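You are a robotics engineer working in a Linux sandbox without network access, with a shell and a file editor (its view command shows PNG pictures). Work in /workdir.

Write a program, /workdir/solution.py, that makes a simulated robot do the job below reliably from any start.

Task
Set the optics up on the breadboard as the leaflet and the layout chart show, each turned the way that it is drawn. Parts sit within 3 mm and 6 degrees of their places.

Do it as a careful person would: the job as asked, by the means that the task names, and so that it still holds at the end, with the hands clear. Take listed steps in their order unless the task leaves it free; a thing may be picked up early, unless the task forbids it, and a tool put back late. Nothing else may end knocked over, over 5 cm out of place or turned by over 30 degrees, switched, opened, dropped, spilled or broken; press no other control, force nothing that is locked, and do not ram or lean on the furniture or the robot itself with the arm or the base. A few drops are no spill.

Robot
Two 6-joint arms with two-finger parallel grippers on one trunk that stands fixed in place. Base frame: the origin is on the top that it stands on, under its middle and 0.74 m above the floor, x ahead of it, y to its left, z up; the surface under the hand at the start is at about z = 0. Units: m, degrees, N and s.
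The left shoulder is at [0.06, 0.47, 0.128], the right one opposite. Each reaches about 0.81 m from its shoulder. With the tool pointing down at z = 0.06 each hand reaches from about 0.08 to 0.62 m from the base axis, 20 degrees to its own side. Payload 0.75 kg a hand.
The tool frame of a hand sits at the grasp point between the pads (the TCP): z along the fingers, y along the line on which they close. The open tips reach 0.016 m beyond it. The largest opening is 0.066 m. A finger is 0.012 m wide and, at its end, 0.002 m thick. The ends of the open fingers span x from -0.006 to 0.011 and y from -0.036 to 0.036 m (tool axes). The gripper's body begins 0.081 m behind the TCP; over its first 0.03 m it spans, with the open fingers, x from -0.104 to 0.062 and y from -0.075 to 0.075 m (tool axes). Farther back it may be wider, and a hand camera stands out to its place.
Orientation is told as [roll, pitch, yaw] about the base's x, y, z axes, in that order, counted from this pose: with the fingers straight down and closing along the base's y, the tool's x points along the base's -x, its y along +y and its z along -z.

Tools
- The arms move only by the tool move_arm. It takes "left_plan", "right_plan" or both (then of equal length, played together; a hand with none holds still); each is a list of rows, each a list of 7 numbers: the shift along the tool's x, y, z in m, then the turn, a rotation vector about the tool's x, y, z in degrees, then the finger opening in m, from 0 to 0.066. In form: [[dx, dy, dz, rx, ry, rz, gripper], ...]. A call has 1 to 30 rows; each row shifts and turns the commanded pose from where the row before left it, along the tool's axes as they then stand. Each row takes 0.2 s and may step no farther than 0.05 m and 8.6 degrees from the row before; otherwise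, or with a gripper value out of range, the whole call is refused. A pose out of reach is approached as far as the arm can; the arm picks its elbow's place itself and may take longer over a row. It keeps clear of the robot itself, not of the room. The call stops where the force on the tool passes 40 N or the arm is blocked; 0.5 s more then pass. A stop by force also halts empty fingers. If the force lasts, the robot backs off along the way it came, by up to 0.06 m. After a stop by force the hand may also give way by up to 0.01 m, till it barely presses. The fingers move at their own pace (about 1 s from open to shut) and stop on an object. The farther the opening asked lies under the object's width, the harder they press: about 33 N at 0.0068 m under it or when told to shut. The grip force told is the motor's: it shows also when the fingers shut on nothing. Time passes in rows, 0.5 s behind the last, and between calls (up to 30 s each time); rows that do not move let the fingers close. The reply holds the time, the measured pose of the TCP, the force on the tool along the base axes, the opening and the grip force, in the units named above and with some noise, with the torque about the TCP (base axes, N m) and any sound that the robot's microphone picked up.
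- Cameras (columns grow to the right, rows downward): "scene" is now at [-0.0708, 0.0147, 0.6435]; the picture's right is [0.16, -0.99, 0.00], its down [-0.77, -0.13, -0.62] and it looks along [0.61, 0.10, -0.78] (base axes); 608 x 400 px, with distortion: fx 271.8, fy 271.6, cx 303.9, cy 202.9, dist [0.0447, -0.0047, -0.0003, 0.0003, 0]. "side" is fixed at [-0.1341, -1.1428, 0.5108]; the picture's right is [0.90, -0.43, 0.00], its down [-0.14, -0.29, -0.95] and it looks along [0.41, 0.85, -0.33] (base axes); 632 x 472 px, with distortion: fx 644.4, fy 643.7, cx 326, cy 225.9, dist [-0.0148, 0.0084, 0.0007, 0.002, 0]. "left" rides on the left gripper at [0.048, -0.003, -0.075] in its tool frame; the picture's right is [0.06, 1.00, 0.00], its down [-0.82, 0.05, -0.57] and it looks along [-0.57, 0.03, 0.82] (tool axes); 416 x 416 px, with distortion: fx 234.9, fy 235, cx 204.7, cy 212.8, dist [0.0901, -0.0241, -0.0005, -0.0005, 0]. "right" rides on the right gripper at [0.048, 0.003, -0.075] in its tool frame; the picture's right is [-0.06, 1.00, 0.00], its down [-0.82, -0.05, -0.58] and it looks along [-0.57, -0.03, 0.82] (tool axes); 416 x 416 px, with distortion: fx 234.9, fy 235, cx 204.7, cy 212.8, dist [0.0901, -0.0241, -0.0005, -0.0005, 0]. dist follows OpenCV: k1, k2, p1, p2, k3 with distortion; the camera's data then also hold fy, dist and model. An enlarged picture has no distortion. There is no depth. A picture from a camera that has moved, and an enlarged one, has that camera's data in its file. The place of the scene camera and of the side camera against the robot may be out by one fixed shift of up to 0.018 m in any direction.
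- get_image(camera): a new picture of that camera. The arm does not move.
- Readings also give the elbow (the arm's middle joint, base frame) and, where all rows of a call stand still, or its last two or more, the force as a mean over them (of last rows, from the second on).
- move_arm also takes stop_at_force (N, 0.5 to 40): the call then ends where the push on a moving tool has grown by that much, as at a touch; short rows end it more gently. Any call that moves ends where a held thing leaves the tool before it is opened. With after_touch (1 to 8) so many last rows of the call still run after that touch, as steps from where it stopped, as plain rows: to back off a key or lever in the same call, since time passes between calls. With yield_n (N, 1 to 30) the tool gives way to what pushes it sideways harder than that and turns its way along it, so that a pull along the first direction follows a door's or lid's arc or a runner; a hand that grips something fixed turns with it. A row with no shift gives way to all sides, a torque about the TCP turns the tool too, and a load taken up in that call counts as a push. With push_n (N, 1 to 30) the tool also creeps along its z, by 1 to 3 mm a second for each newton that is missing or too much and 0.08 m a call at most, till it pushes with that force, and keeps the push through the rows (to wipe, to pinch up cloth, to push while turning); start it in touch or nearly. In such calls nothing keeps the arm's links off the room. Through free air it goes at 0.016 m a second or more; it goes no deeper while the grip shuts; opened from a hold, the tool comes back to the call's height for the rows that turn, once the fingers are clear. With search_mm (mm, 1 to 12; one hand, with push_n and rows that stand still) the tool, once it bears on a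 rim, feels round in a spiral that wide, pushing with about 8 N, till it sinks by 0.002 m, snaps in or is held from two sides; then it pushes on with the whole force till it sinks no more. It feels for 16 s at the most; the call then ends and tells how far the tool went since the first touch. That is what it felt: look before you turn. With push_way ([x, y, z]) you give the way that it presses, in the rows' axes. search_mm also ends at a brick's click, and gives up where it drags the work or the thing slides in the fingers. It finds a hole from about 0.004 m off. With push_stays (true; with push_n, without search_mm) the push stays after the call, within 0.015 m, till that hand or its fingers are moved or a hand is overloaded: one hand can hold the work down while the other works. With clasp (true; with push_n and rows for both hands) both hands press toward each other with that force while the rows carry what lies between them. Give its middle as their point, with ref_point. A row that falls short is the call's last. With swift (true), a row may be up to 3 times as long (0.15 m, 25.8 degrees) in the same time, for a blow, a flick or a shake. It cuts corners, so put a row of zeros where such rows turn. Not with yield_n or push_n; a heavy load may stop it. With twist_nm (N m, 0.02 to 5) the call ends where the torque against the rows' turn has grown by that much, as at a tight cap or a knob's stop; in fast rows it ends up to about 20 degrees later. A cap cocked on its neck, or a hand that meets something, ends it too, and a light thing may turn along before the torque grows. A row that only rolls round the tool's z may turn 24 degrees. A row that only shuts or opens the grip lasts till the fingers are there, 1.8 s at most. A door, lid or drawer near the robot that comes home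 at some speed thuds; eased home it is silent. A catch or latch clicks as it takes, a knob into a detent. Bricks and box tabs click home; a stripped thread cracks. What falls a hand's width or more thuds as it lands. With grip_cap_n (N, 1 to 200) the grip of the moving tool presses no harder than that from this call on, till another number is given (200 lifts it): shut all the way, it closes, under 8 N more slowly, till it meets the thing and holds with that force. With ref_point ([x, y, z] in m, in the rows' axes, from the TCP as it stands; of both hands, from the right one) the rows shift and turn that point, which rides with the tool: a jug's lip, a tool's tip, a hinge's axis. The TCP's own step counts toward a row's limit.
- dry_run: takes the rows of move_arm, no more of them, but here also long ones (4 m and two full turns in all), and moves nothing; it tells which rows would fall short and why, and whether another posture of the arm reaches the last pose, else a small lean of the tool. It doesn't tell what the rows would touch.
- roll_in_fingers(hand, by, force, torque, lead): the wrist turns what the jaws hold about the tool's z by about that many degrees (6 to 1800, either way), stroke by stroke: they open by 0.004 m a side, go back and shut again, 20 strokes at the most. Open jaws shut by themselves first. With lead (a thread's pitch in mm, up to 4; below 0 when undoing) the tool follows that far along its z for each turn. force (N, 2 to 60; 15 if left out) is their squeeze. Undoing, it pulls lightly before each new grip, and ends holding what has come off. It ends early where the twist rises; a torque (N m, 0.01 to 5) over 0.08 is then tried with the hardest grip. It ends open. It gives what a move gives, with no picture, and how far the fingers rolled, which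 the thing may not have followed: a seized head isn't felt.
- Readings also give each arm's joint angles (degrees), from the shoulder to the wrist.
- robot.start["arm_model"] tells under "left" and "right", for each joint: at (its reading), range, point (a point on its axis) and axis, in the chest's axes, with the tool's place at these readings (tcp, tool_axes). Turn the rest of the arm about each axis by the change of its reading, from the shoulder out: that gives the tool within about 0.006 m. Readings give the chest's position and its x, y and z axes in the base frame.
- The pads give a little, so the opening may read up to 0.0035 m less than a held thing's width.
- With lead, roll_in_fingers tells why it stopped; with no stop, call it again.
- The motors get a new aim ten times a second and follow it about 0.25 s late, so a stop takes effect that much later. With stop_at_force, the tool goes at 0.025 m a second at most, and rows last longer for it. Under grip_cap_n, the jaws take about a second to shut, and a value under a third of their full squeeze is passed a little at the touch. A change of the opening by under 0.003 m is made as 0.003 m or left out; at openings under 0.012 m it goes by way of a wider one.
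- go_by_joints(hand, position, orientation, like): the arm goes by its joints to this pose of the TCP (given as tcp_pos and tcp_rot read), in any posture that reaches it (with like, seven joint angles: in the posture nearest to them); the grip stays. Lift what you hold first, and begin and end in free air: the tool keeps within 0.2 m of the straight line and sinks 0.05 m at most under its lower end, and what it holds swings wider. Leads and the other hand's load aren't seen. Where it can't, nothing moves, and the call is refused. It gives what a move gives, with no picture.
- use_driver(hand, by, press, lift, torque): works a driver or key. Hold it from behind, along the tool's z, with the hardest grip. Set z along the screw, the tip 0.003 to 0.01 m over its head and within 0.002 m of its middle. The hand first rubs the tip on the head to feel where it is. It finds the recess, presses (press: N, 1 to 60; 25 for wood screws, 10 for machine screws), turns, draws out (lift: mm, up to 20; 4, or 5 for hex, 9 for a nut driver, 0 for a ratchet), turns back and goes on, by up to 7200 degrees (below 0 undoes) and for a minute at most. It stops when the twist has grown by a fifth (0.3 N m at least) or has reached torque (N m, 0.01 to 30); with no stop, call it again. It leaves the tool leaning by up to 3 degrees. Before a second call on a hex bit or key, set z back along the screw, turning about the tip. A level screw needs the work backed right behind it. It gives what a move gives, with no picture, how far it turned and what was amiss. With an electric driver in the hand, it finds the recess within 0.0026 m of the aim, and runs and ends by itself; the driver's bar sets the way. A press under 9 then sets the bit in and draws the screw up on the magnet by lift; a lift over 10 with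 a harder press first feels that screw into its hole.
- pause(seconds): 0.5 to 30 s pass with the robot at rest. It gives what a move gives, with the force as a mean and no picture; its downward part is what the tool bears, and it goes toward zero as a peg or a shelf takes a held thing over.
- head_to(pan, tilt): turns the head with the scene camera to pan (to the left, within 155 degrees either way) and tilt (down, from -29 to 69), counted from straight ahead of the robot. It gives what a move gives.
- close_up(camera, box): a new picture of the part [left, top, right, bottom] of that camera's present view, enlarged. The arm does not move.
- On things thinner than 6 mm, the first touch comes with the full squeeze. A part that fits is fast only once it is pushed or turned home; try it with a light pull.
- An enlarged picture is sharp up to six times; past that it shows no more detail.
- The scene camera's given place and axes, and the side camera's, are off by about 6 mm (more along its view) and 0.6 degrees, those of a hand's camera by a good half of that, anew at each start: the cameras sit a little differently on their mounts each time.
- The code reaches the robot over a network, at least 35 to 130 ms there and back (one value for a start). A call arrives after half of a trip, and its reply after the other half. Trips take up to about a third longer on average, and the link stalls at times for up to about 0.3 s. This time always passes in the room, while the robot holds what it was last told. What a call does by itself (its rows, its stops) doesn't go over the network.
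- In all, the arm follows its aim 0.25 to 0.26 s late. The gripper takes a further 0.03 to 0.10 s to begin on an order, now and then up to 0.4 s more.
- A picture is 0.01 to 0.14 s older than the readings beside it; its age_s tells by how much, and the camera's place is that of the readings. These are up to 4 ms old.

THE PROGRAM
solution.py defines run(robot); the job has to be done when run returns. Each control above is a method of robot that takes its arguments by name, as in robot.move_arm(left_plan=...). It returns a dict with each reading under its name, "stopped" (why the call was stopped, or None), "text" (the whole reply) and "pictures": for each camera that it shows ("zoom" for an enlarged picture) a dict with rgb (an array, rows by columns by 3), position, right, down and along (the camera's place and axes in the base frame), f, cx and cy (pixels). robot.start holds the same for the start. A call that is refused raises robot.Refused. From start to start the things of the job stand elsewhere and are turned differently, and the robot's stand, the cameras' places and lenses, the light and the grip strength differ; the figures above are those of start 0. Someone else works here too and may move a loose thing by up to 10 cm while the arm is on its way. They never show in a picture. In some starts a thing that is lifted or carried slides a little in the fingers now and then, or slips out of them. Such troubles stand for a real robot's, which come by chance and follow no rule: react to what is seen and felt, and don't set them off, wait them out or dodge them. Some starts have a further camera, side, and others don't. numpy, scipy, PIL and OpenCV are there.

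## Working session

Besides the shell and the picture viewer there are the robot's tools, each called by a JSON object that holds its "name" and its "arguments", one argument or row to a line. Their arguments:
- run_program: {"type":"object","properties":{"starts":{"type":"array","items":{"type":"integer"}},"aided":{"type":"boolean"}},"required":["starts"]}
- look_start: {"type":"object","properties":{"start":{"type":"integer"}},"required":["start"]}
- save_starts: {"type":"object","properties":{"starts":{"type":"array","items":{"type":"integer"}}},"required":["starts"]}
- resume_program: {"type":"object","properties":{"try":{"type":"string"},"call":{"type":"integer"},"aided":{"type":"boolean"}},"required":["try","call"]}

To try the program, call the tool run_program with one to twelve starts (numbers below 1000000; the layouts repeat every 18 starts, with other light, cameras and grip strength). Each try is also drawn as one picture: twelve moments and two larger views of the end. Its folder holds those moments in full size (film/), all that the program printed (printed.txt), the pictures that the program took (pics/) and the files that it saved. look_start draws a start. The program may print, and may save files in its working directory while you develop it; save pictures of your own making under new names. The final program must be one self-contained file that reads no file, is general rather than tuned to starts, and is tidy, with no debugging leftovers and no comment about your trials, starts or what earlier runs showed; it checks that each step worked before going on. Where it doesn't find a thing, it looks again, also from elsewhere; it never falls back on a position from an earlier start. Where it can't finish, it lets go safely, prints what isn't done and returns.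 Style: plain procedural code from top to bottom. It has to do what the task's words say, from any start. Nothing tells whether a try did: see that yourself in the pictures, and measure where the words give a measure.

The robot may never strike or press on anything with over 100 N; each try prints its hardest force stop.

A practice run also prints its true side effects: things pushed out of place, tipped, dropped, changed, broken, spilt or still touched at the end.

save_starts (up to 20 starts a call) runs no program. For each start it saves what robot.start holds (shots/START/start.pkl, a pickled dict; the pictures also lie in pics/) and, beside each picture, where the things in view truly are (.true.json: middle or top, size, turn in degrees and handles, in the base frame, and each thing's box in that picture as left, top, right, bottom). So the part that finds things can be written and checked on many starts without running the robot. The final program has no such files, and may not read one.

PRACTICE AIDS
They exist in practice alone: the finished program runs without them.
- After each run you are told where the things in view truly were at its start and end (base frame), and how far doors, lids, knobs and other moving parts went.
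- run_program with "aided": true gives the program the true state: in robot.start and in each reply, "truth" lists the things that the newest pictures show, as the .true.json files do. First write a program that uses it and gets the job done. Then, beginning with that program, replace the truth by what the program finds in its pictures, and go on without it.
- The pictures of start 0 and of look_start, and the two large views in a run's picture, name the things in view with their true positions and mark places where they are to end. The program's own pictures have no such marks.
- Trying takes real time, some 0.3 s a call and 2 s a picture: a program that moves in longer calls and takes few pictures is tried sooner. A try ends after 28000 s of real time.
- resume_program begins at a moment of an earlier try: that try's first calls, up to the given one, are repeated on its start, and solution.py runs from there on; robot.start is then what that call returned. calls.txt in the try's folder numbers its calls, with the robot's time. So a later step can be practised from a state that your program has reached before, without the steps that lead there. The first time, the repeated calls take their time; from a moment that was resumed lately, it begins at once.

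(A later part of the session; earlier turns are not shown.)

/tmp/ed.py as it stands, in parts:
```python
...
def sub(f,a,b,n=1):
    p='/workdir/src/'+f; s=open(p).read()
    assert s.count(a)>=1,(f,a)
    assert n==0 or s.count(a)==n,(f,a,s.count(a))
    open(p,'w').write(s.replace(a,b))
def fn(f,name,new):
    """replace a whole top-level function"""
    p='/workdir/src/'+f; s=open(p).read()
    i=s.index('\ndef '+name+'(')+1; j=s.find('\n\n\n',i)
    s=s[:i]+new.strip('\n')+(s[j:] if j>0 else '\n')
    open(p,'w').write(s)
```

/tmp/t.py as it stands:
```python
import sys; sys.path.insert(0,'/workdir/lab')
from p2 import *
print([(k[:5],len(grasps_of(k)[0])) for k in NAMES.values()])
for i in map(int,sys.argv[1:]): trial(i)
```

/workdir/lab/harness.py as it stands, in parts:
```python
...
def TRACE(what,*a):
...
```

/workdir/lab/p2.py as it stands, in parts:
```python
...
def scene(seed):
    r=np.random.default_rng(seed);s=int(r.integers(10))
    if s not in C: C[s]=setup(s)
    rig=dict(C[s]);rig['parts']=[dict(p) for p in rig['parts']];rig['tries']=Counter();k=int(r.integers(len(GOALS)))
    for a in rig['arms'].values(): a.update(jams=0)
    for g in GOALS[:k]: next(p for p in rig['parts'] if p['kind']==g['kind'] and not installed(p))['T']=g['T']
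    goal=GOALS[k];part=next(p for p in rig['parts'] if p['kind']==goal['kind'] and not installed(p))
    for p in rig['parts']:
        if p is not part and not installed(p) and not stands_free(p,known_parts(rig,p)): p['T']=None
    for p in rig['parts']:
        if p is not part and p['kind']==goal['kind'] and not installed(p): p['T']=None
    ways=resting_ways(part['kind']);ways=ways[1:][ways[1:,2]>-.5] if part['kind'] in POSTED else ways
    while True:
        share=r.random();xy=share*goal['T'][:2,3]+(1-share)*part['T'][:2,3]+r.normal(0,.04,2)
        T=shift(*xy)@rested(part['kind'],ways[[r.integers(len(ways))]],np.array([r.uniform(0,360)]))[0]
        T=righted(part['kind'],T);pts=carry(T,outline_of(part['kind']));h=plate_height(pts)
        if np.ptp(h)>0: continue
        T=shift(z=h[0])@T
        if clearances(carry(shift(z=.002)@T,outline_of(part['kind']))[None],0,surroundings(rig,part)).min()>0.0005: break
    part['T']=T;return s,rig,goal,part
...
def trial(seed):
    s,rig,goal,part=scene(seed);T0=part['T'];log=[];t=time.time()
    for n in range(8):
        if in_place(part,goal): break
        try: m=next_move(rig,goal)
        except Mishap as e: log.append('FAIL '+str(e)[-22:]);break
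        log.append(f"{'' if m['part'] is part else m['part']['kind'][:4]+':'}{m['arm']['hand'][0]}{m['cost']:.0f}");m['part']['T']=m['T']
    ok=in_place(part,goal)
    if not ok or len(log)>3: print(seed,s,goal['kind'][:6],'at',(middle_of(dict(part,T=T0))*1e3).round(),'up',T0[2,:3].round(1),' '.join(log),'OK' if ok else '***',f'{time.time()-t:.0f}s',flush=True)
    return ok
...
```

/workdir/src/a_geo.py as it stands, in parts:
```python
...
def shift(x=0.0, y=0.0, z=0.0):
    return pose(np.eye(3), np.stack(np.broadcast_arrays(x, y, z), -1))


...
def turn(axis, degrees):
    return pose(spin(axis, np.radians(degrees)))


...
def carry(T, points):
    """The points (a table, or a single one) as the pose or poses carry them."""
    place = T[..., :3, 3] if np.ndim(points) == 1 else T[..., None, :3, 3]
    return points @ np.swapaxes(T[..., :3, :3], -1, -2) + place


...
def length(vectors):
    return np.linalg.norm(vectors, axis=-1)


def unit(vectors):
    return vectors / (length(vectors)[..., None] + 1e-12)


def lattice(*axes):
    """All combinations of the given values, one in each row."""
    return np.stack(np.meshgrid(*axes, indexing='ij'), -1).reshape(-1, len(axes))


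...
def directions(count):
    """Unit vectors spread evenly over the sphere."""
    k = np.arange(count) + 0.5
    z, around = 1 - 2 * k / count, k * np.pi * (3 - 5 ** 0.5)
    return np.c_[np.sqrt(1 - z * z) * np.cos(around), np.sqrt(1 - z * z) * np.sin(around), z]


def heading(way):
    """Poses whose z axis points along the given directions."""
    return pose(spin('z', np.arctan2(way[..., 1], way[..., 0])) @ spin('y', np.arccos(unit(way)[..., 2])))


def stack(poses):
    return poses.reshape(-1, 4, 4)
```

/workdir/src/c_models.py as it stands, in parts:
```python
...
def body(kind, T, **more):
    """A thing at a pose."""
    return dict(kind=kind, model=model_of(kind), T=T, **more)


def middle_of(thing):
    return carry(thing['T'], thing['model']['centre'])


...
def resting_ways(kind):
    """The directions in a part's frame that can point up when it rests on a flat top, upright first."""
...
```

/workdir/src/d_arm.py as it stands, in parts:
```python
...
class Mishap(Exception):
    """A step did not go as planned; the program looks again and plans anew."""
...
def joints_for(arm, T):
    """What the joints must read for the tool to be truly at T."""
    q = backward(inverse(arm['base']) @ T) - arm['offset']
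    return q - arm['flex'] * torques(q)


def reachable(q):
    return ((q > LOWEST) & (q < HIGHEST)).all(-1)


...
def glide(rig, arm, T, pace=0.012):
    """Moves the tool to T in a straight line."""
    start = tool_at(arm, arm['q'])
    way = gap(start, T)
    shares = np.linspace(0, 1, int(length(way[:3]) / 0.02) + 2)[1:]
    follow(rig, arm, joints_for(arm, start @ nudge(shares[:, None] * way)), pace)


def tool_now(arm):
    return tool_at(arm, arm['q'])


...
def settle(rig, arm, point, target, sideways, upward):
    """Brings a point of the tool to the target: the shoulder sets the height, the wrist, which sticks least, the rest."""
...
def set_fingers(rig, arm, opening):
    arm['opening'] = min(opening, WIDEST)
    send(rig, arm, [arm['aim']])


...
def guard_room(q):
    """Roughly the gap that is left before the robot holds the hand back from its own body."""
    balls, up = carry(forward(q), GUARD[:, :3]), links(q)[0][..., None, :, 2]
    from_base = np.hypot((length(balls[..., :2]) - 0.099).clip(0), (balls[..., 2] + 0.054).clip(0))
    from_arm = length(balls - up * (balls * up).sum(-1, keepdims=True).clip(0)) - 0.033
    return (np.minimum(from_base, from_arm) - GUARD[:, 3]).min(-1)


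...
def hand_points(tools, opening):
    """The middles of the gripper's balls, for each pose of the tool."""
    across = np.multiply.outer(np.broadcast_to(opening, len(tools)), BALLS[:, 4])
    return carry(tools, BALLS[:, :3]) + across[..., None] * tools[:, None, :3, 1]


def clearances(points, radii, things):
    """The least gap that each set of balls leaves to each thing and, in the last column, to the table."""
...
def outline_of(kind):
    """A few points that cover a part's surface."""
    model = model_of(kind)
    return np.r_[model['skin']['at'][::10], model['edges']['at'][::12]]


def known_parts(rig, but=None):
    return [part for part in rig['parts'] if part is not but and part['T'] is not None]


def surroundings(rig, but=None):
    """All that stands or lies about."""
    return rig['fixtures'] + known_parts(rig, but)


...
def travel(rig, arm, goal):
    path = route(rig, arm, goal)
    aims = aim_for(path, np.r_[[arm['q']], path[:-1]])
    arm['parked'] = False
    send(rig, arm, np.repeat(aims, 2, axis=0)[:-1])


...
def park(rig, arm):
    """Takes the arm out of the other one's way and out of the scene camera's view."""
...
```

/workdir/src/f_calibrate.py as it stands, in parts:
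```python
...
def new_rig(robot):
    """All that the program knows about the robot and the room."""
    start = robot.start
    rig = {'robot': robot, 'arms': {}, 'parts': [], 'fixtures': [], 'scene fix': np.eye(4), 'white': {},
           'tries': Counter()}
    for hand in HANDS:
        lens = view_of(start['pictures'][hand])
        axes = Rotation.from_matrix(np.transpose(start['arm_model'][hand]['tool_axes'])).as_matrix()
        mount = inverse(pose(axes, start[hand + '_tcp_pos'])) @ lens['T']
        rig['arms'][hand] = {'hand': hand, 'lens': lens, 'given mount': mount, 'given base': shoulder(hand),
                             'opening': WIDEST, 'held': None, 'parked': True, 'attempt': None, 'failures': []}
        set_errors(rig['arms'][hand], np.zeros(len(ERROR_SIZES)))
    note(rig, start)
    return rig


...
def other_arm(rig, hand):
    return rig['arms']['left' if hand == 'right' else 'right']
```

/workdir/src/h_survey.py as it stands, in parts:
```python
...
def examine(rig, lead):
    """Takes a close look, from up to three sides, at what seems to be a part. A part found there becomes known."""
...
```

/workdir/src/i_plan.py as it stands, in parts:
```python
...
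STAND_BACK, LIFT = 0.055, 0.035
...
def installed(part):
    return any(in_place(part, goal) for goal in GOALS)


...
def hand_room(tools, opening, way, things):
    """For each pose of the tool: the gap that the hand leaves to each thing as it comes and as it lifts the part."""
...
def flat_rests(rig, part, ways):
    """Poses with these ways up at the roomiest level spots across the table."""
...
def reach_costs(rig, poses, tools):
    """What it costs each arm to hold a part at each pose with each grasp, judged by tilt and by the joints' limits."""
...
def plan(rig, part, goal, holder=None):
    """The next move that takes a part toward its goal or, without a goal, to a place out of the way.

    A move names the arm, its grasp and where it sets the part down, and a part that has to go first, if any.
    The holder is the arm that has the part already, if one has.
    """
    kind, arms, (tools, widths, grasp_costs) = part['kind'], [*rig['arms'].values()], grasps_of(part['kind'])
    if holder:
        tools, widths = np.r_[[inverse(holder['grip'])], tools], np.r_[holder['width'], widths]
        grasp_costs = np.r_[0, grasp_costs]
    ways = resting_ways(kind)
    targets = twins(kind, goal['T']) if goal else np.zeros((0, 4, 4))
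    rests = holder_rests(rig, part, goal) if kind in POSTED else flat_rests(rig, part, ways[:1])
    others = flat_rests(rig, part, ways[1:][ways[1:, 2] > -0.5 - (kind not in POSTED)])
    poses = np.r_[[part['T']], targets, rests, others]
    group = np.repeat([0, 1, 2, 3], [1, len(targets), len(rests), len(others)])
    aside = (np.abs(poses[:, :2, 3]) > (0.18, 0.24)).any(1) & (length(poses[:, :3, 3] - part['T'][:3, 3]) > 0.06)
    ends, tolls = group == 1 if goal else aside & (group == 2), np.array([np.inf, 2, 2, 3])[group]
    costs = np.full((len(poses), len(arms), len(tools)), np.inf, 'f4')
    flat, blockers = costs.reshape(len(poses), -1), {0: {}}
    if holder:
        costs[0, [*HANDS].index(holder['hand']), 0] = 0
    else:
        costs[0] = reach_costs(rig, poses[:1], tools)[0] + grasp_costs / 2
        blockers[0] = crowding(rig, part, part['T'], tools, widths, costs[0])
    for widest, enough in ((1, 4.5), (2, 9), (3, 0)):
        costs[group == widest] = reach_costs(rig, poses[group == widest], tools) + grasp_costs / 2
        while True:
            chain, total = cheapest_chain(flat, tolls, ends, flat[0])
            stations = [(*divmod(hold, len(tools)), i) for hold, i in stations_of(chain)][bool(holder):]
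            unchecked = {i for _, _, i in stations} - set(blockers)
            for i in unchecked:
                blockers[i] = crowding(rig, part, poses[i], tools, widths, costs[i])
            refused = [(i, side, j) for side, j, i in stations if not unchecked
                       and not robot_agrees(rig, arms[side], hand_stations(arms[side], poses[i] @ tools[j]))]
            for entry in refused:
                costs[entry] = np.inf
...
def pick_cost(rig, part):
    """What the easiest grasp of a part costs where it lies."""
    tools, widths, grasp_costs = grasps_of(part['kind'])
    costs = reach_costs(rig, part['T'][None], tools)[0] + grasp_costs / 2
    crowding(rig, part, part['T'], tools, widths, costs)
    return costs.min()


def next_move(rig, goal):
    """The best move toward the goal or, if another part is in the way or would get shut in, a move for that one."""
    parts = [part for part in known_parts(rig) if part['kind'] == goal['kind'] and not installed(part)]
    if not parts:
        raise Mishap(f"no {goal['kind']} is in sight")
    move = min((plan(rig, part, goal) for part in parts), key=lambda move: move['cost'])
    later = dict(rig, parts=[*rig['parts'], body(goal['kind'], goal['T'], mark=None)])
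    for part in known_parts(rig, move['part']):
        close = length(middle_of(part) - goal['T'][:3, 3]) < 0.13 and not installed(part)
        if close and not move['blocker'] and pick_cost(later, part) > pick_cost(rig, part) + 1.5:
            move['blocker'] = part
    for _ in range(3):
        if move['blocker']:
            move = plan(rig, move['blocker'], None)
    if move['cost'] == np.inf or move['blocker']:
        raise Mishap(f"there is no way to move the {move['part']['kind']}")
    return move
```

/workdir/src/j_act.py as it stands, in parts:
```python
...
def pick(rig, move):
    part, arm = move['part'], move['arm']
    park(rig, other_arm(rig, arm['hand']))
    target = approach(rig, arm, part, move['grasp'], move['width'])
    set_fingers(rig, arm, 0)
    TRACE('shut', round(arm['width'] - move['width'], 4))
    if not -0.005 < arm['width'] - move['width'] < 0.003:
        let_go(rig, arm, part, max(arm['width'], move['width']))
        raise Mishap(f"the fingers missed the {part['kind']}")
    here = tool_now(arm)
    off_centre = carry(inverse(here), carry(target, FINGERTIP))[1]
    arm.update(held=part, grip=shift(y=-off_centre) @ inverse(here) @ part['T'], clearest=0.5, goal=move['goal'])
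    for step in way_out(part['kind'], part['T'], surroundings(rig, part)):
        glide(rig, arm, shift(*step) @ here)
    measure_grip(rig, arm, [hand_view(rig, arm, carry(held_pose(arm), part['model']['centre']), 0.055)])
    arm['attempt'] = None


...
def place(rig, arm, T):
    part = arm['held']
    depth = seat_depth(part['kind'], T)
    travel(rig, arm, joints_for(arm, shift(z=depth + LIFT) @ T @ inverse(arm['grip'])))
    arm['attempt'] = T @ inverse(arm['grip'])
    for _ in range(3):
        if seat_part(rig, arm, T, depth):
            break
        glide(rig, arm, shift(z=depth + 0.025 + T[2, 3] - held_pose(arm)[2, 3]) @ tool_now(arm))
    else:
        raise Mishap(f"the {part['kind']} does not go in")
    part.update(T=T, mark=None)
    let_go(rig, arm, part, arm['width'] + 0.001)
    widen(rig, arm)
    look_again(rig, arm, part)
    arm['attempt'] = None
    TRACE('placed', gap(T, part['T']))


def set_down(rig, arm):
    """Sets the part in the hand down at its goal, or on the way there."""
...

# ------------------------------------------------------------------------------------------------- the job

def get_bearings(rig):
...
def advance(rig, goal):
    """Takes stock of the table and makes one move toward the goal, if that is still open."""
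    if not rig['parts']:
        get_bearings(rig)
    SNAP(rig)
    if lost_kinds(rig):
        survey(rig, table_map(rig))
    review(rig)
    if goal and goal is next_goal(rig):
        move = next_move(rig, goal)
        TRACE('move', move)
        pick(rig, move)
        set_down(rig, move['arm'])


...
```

```bash
cd /workdir/lab; export OMP_NUM_THREADS=1 OPENBLAS_NUM_THREADS=1; cat > /tmp/e.py <<'E'
from ed import *
f='i_plan.py'
sub(f,"""    ways = resting_ways(kind)
    targets""","""    ways, jammed = resting_ways(kind), bool(holder) and holder['jams'] > 1
    targets""")
sub(f,"""    others = flat_rests(rig, part, ways[1:][ways[1:, 2] > -0.5 - (kind not in POSTED)])
""","""    others = flat_rests(rig, part, ways[(ways[:, 2] > -0.5 - (kind not in POSTED)) & ((ways[:, 2] < 1) | jammed)])
""")
sub(f,"""    aside = (np.abs(poses[:, :2, 3]) > (0.18, 0.24)).any(1) & (length(poses[:, :3, 3] - part['T'][:3, 3]) > 0.06)
""","""    aside = (np.abs(poses[:, :2, 3]) > (0.18, 0.24)).any(1) & (cdist(poses[:, :2, 3], rig['busy']).min(1) > 0.16)
""")
sub(f,"""        costs[group == widest] = reach_costs(rig, poses[group == widest], tools) + grasp_costs / 2
""","""        costs[group == widest] = reach_costs(rig, poses[group == widest], tools) + grasp_costs / 2
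        costs[group == widest, :, 0] += 12 * (jammed and widest <= 1 + (kind in POSTED))
""")
fn(f,'next_move','''
def next_move(rig, goal):
    """The best move toward the goal or, if another part is in the way or would get shut in, a move for that one."""
    parts = [part for part in known_parts(rig) if part['kind'] == goal['kind'] and not installed(part)]
    if not parts:
        raise Mishap(f"no {goal['kind']} is in sight")
    move = min((plan(rig, part, goal) for part in parts), key=lambda move: move['cost'])
    rig['busy'] = [goal['T'][:2, 3], middle_of(move['part'])[:2]]
    later = dict(rig, parts=[*rig['parts'], body(goal['kind'], goal['T'], mark=None)])
    for part in known_parts(rig, move['part']):
        close = length(middle_of(part) - goal['T'][:3, 3]) < 0.13 and not installed(part)
        if close and not move['blocker'] and pick_cost(later, part) > pick_cost(rig, part) + 1.5:
            move['blocker'] = part
    for _ in range(3):
        if move['blocker']:
            rig['busy'].append(middle_of(move['blocker'])[:2])
            move = plan(rig, move['blocker'], None)
    return move


def push_ways(rig, part):
    """Level shifts for which a part has room, those first that leave it easiest to pinch."""
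    reach, angle = lattice((0.02, 0.035, 0.055), np.radians(np.arange(0, 360, 20))).T
    shifts, things = np.c_[reach * np.cos(angle), reach * np.sin(angle), 0 * reach], surroundings(rig, part)
    points = carry(shift(z=0.002) @ part['T'], outline_of(part['kind']))
    room = np.min([clearances(points + share * shifts[:, None], 0, things).min(1) for share in (0.25, 0.5, 0.75, 1)], 0)
    shifts, others = shifts[room > min(0, clearances(points[None], 0, things).min()) - 0.003], known_parts(rig, part)
    costs = [min(30, pick_cost(dict(rig, parts=others), dict(part, T=shift(*step) @ part['T']))) for step in shifts]
    headroom = clearances((middle_of(part) + shifts + (0, 0, 0.05))[:, None], 0, things).min(1)
    return shifts[np.argsort(costs + 30 * length(shifts) - 100 * headroom)]


def plan_push(rig, part):
    """An arm, a pose of its shut fingers behind the part, and a shift with which they push it to a better place."""
    things, ways = surroundings(rig, part), directions(80)
    middle = carry(part['T'], np.array([0, 0, 0.058])) if part['kind'] in POSTED else middle_of(part)
    slants = stack(heading(-ways[ways[:, 2] > 0.55])[:, None] @ turn('z', np.arange(0, 360, 30))) @ shift(*-FINGERTIP)
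    for step in push_ways(rig, part):
        for back in np.arange(0.012, 0.07, 0.003):
            tools = shift(*middle - back * unit(step) - (0, 0, 0.002)) @ slants
            coming = np.array([tools @ shift(z=-away) for away in (0, 0.012, 0.03, STAND_BACK)])
            tools = tools[np.min([clearances(hand_points(poses, 0), BALLS[:, 3], [part])[:, 0] for poses in coming], 0) > 0.003]
            if len(tools) > 20:
                break
        step = step + 0.004 * unit(step)
        room = np.min([hand_room(shift(*share * step) @ tools, 0, np.zeros((2, 3)), things).min(1)
                       for share in (0, 0.25, 0.5, 0.75, 1)], 0)
        for i in np.argsort(-room)[:(room > 0.002).sum()]:
            ends = np.array([tools[i], shift(*step) @ tools[i]])
            stations = np.r_[ends, ends @ shift(z=-STAND_BACK)]
            for arm in rig['arms'].values():
                if reachable(joints_for(arm, stations)).all() and guard_room(joints_for(arm, stations)).min() > 0.005:
                    return arm, tools[i], step
    part['T'] = None
    raise Mishap(f"there is no way to move the {part['kind']}")
''')
sub('f_calibrate.py',"""           'tries': Counter()}""","""           'tries': Counter(), 'busy': [(0, 0)]}""")
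sub('f_calibrate.py',"""'attempt': None, 'failures': []}""","""'attempt': None, 'failures': [], 'jams': 0}""")
f='j_act.py'
sub(f,"clearest=0.5, goal=move['goal'])","goal=move['goal'], clearest=0.55,\n               jams=0)")
sub(f,"""    else:
        raise Mishap(f"the {part['kind']} does not go in")""","""    else:
        arm['jams'] += 1
        raise Mishap(f"the {part['kind']} does not go in")""")
sub(f,'''# ------------------------------------------------------------------------------------------------- the job
''','''def push_clear(rig, part):
    """Pushes a part that cannot be pinched where it lies into the open, and finds it again."""
    arm, tool, step = plan_push(rig, part)
    TRACE('push', part['kind'], arm['hand'], step * 1e3)
    park(rig, other_arm(rig, arm['hand']))
    set_fingers(rig, arm, 0)
    travel(rig, arm, joints_for(arm, tool @ shift(z=-STAND_BACK)))
    lead, part['T'] = dict(part, T=shift(*step) @ part['T'], score=0), None
    for back in (0.02, 0):
        glide(rig, arm, tool @ shift(z=-back))
        settle(rig, arm, FINGERTIP, carry(tool @ shift(z=-back), FINGERTIP), 0.002, 0.003)
    glide(rig, arm, shift(*step) @ tool, 0.005)
    glide(rig, arm, shift(*step - 0.004 * unit(step)) @ tool)
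    glide(rig, arm, tool_now(arm) @ shift(z=-STAND_BACK))
    park(rig, arm)
    examine(rig, lead)


# ------------------------------------------------------------------------------------------------- the job
''')
sub(f,"""        TRACE('move', move)
        pick(rig, move)
        set_down(rig, move['arm'])""","""        if move['cost'] == np.inf or move['blocker']:
            push_clear(rig, move['part'])
        else:
            TRACE('move', move)
            pick(rig, move)
            set_down(rig, move['arm'])""")
E
PYTHONPATH=. python /tmp/e.py; python - <<'E'
s=open('p2.py').read()
s=s.replace("""        try: m=next_move(rig,goal)
""","""        try:
            m=next_move(rig,goal)
            if m['cost']==np.inf or m['blocker']:
                a,tool,step=plan_push(rig,m['part']);m['part']['T']=shift(*step-.004*unit(step))@m['part']['T'];log.append(f"push{m['part']['kind'][:4]}{(step*1e3).round()}");continue
""").replace("rig['tries']=Counter();","rig['tries']=Counter();rig['busy']=[(0,0)];").replace("if not ok or len(log)>3:","if not ok or len(log)>3 or 'push' in ' '.join(log):")
open('p2.py','w').write(s)
E
python /tmp/t.py 4 13 30 49 112 > /tmp/a.txt 2>&1 & python /tmp/t.py 54 58 93 121 > /tmp/b.txt 2>&1; wait; cat /tmp/a.txt /tmp/b.txt | grep -v "^\[("
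```

```text
4 7 shield at [-13.  15.  33.] up [0. 1. 0.] FAIL way to move the shield *** 27s
13 8 beam d at [ -51. -138.   26.] up [-1.   0.   0.2] pushbeam[24.  0.  0.] lens:r2 mirr:r2 r10 r3 OK 27s
30 1 fibre  at [-99. -15.  26.] up [0.8 0.6 0.1] pushfibr[-10.  58.   0.] pushfibr[-19.  34.   0.] l5 l2 OK 17s
49 0 photod at [-66. -70.  28.] up [ 0. -1.  0.] FAIL to move the photodiode *** 4s
54 3 fibre  at [ -30. -111.   26.] up [0.8 0.6 0.1] FAIL e the fibre collimator *** 1s
58 5 lens at [-77. -92.  27.] up [ 0.  -1.   0.2] pushlens[ 4. 24.  0.] pushlens[ -4. -24.   0.] pushlens[ 4. 24.  0.] pushlens[ -4. -24.   0.] pushlens[ 4. 24.  0.] pushlens[ -4. -24.   0.] pushlens[ 4. 24.  0.] pushlens[ -4. -24.   0.] *** 43s
93 9 shield at [-16.  12.  33.] up [0. 1. 0.] FAIL way to move the shield *** 22s
121 2 filter at [-49. -57.  31.] up [0. 0. 1.] FAIL way to move the filter *** 17s
```

```bash
cd /workdir; ls; wc -l src/*.py lab/*.py; cat solution.py
```

```text
dev
lab
mont.py
pics
runs
shots
solution.py
src
start0
   107 src/a_geo.py
   145 src/b_shapes.py
   189 src/c_models.py
   336 src/d_arm.py
   222 src/e_vision.py
   189 src/f_calibrate.py
   363 src/g_find.py
   112 src/h_survey.py
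   306 src/i_plan.py
   325 src/j_act.py
    10 lab/build.py
    18 lab/data.py
    34 lab/ds.py
    32 lab/ds1.py
    28 lab/ds2.py
    12 lab/ed.py
    31 lab/g1.py
    33 lab/g2.py
    40 lab/g3.py
    38 lab/g4.py
    16 lab/gt.py
    78 lab/harness.py
    14 lab/jam.py
    11 lab/m.py
    24 lab/p1.py
    39 lab/p2.py
    39 lab/refit.py
    14 lab/s1.py
     9 lab/s2.py
    11 lab/s3.py
    14 lab/s4.py
    11 lab/s5.py
  2139 lab/solution_v1.py
     8 lab/wrapper.py
  4997 total
import sys; sys.path.insert(0,'/workdir/lab')
from harness import *
from j_act import *
def run(robot):
    tee();rig=new_rig(Proxy(robot))
    try: work(rig)
    except SystemError: print('WATCHDOG')
    log('END',round(time.time()-S['t0']))
```

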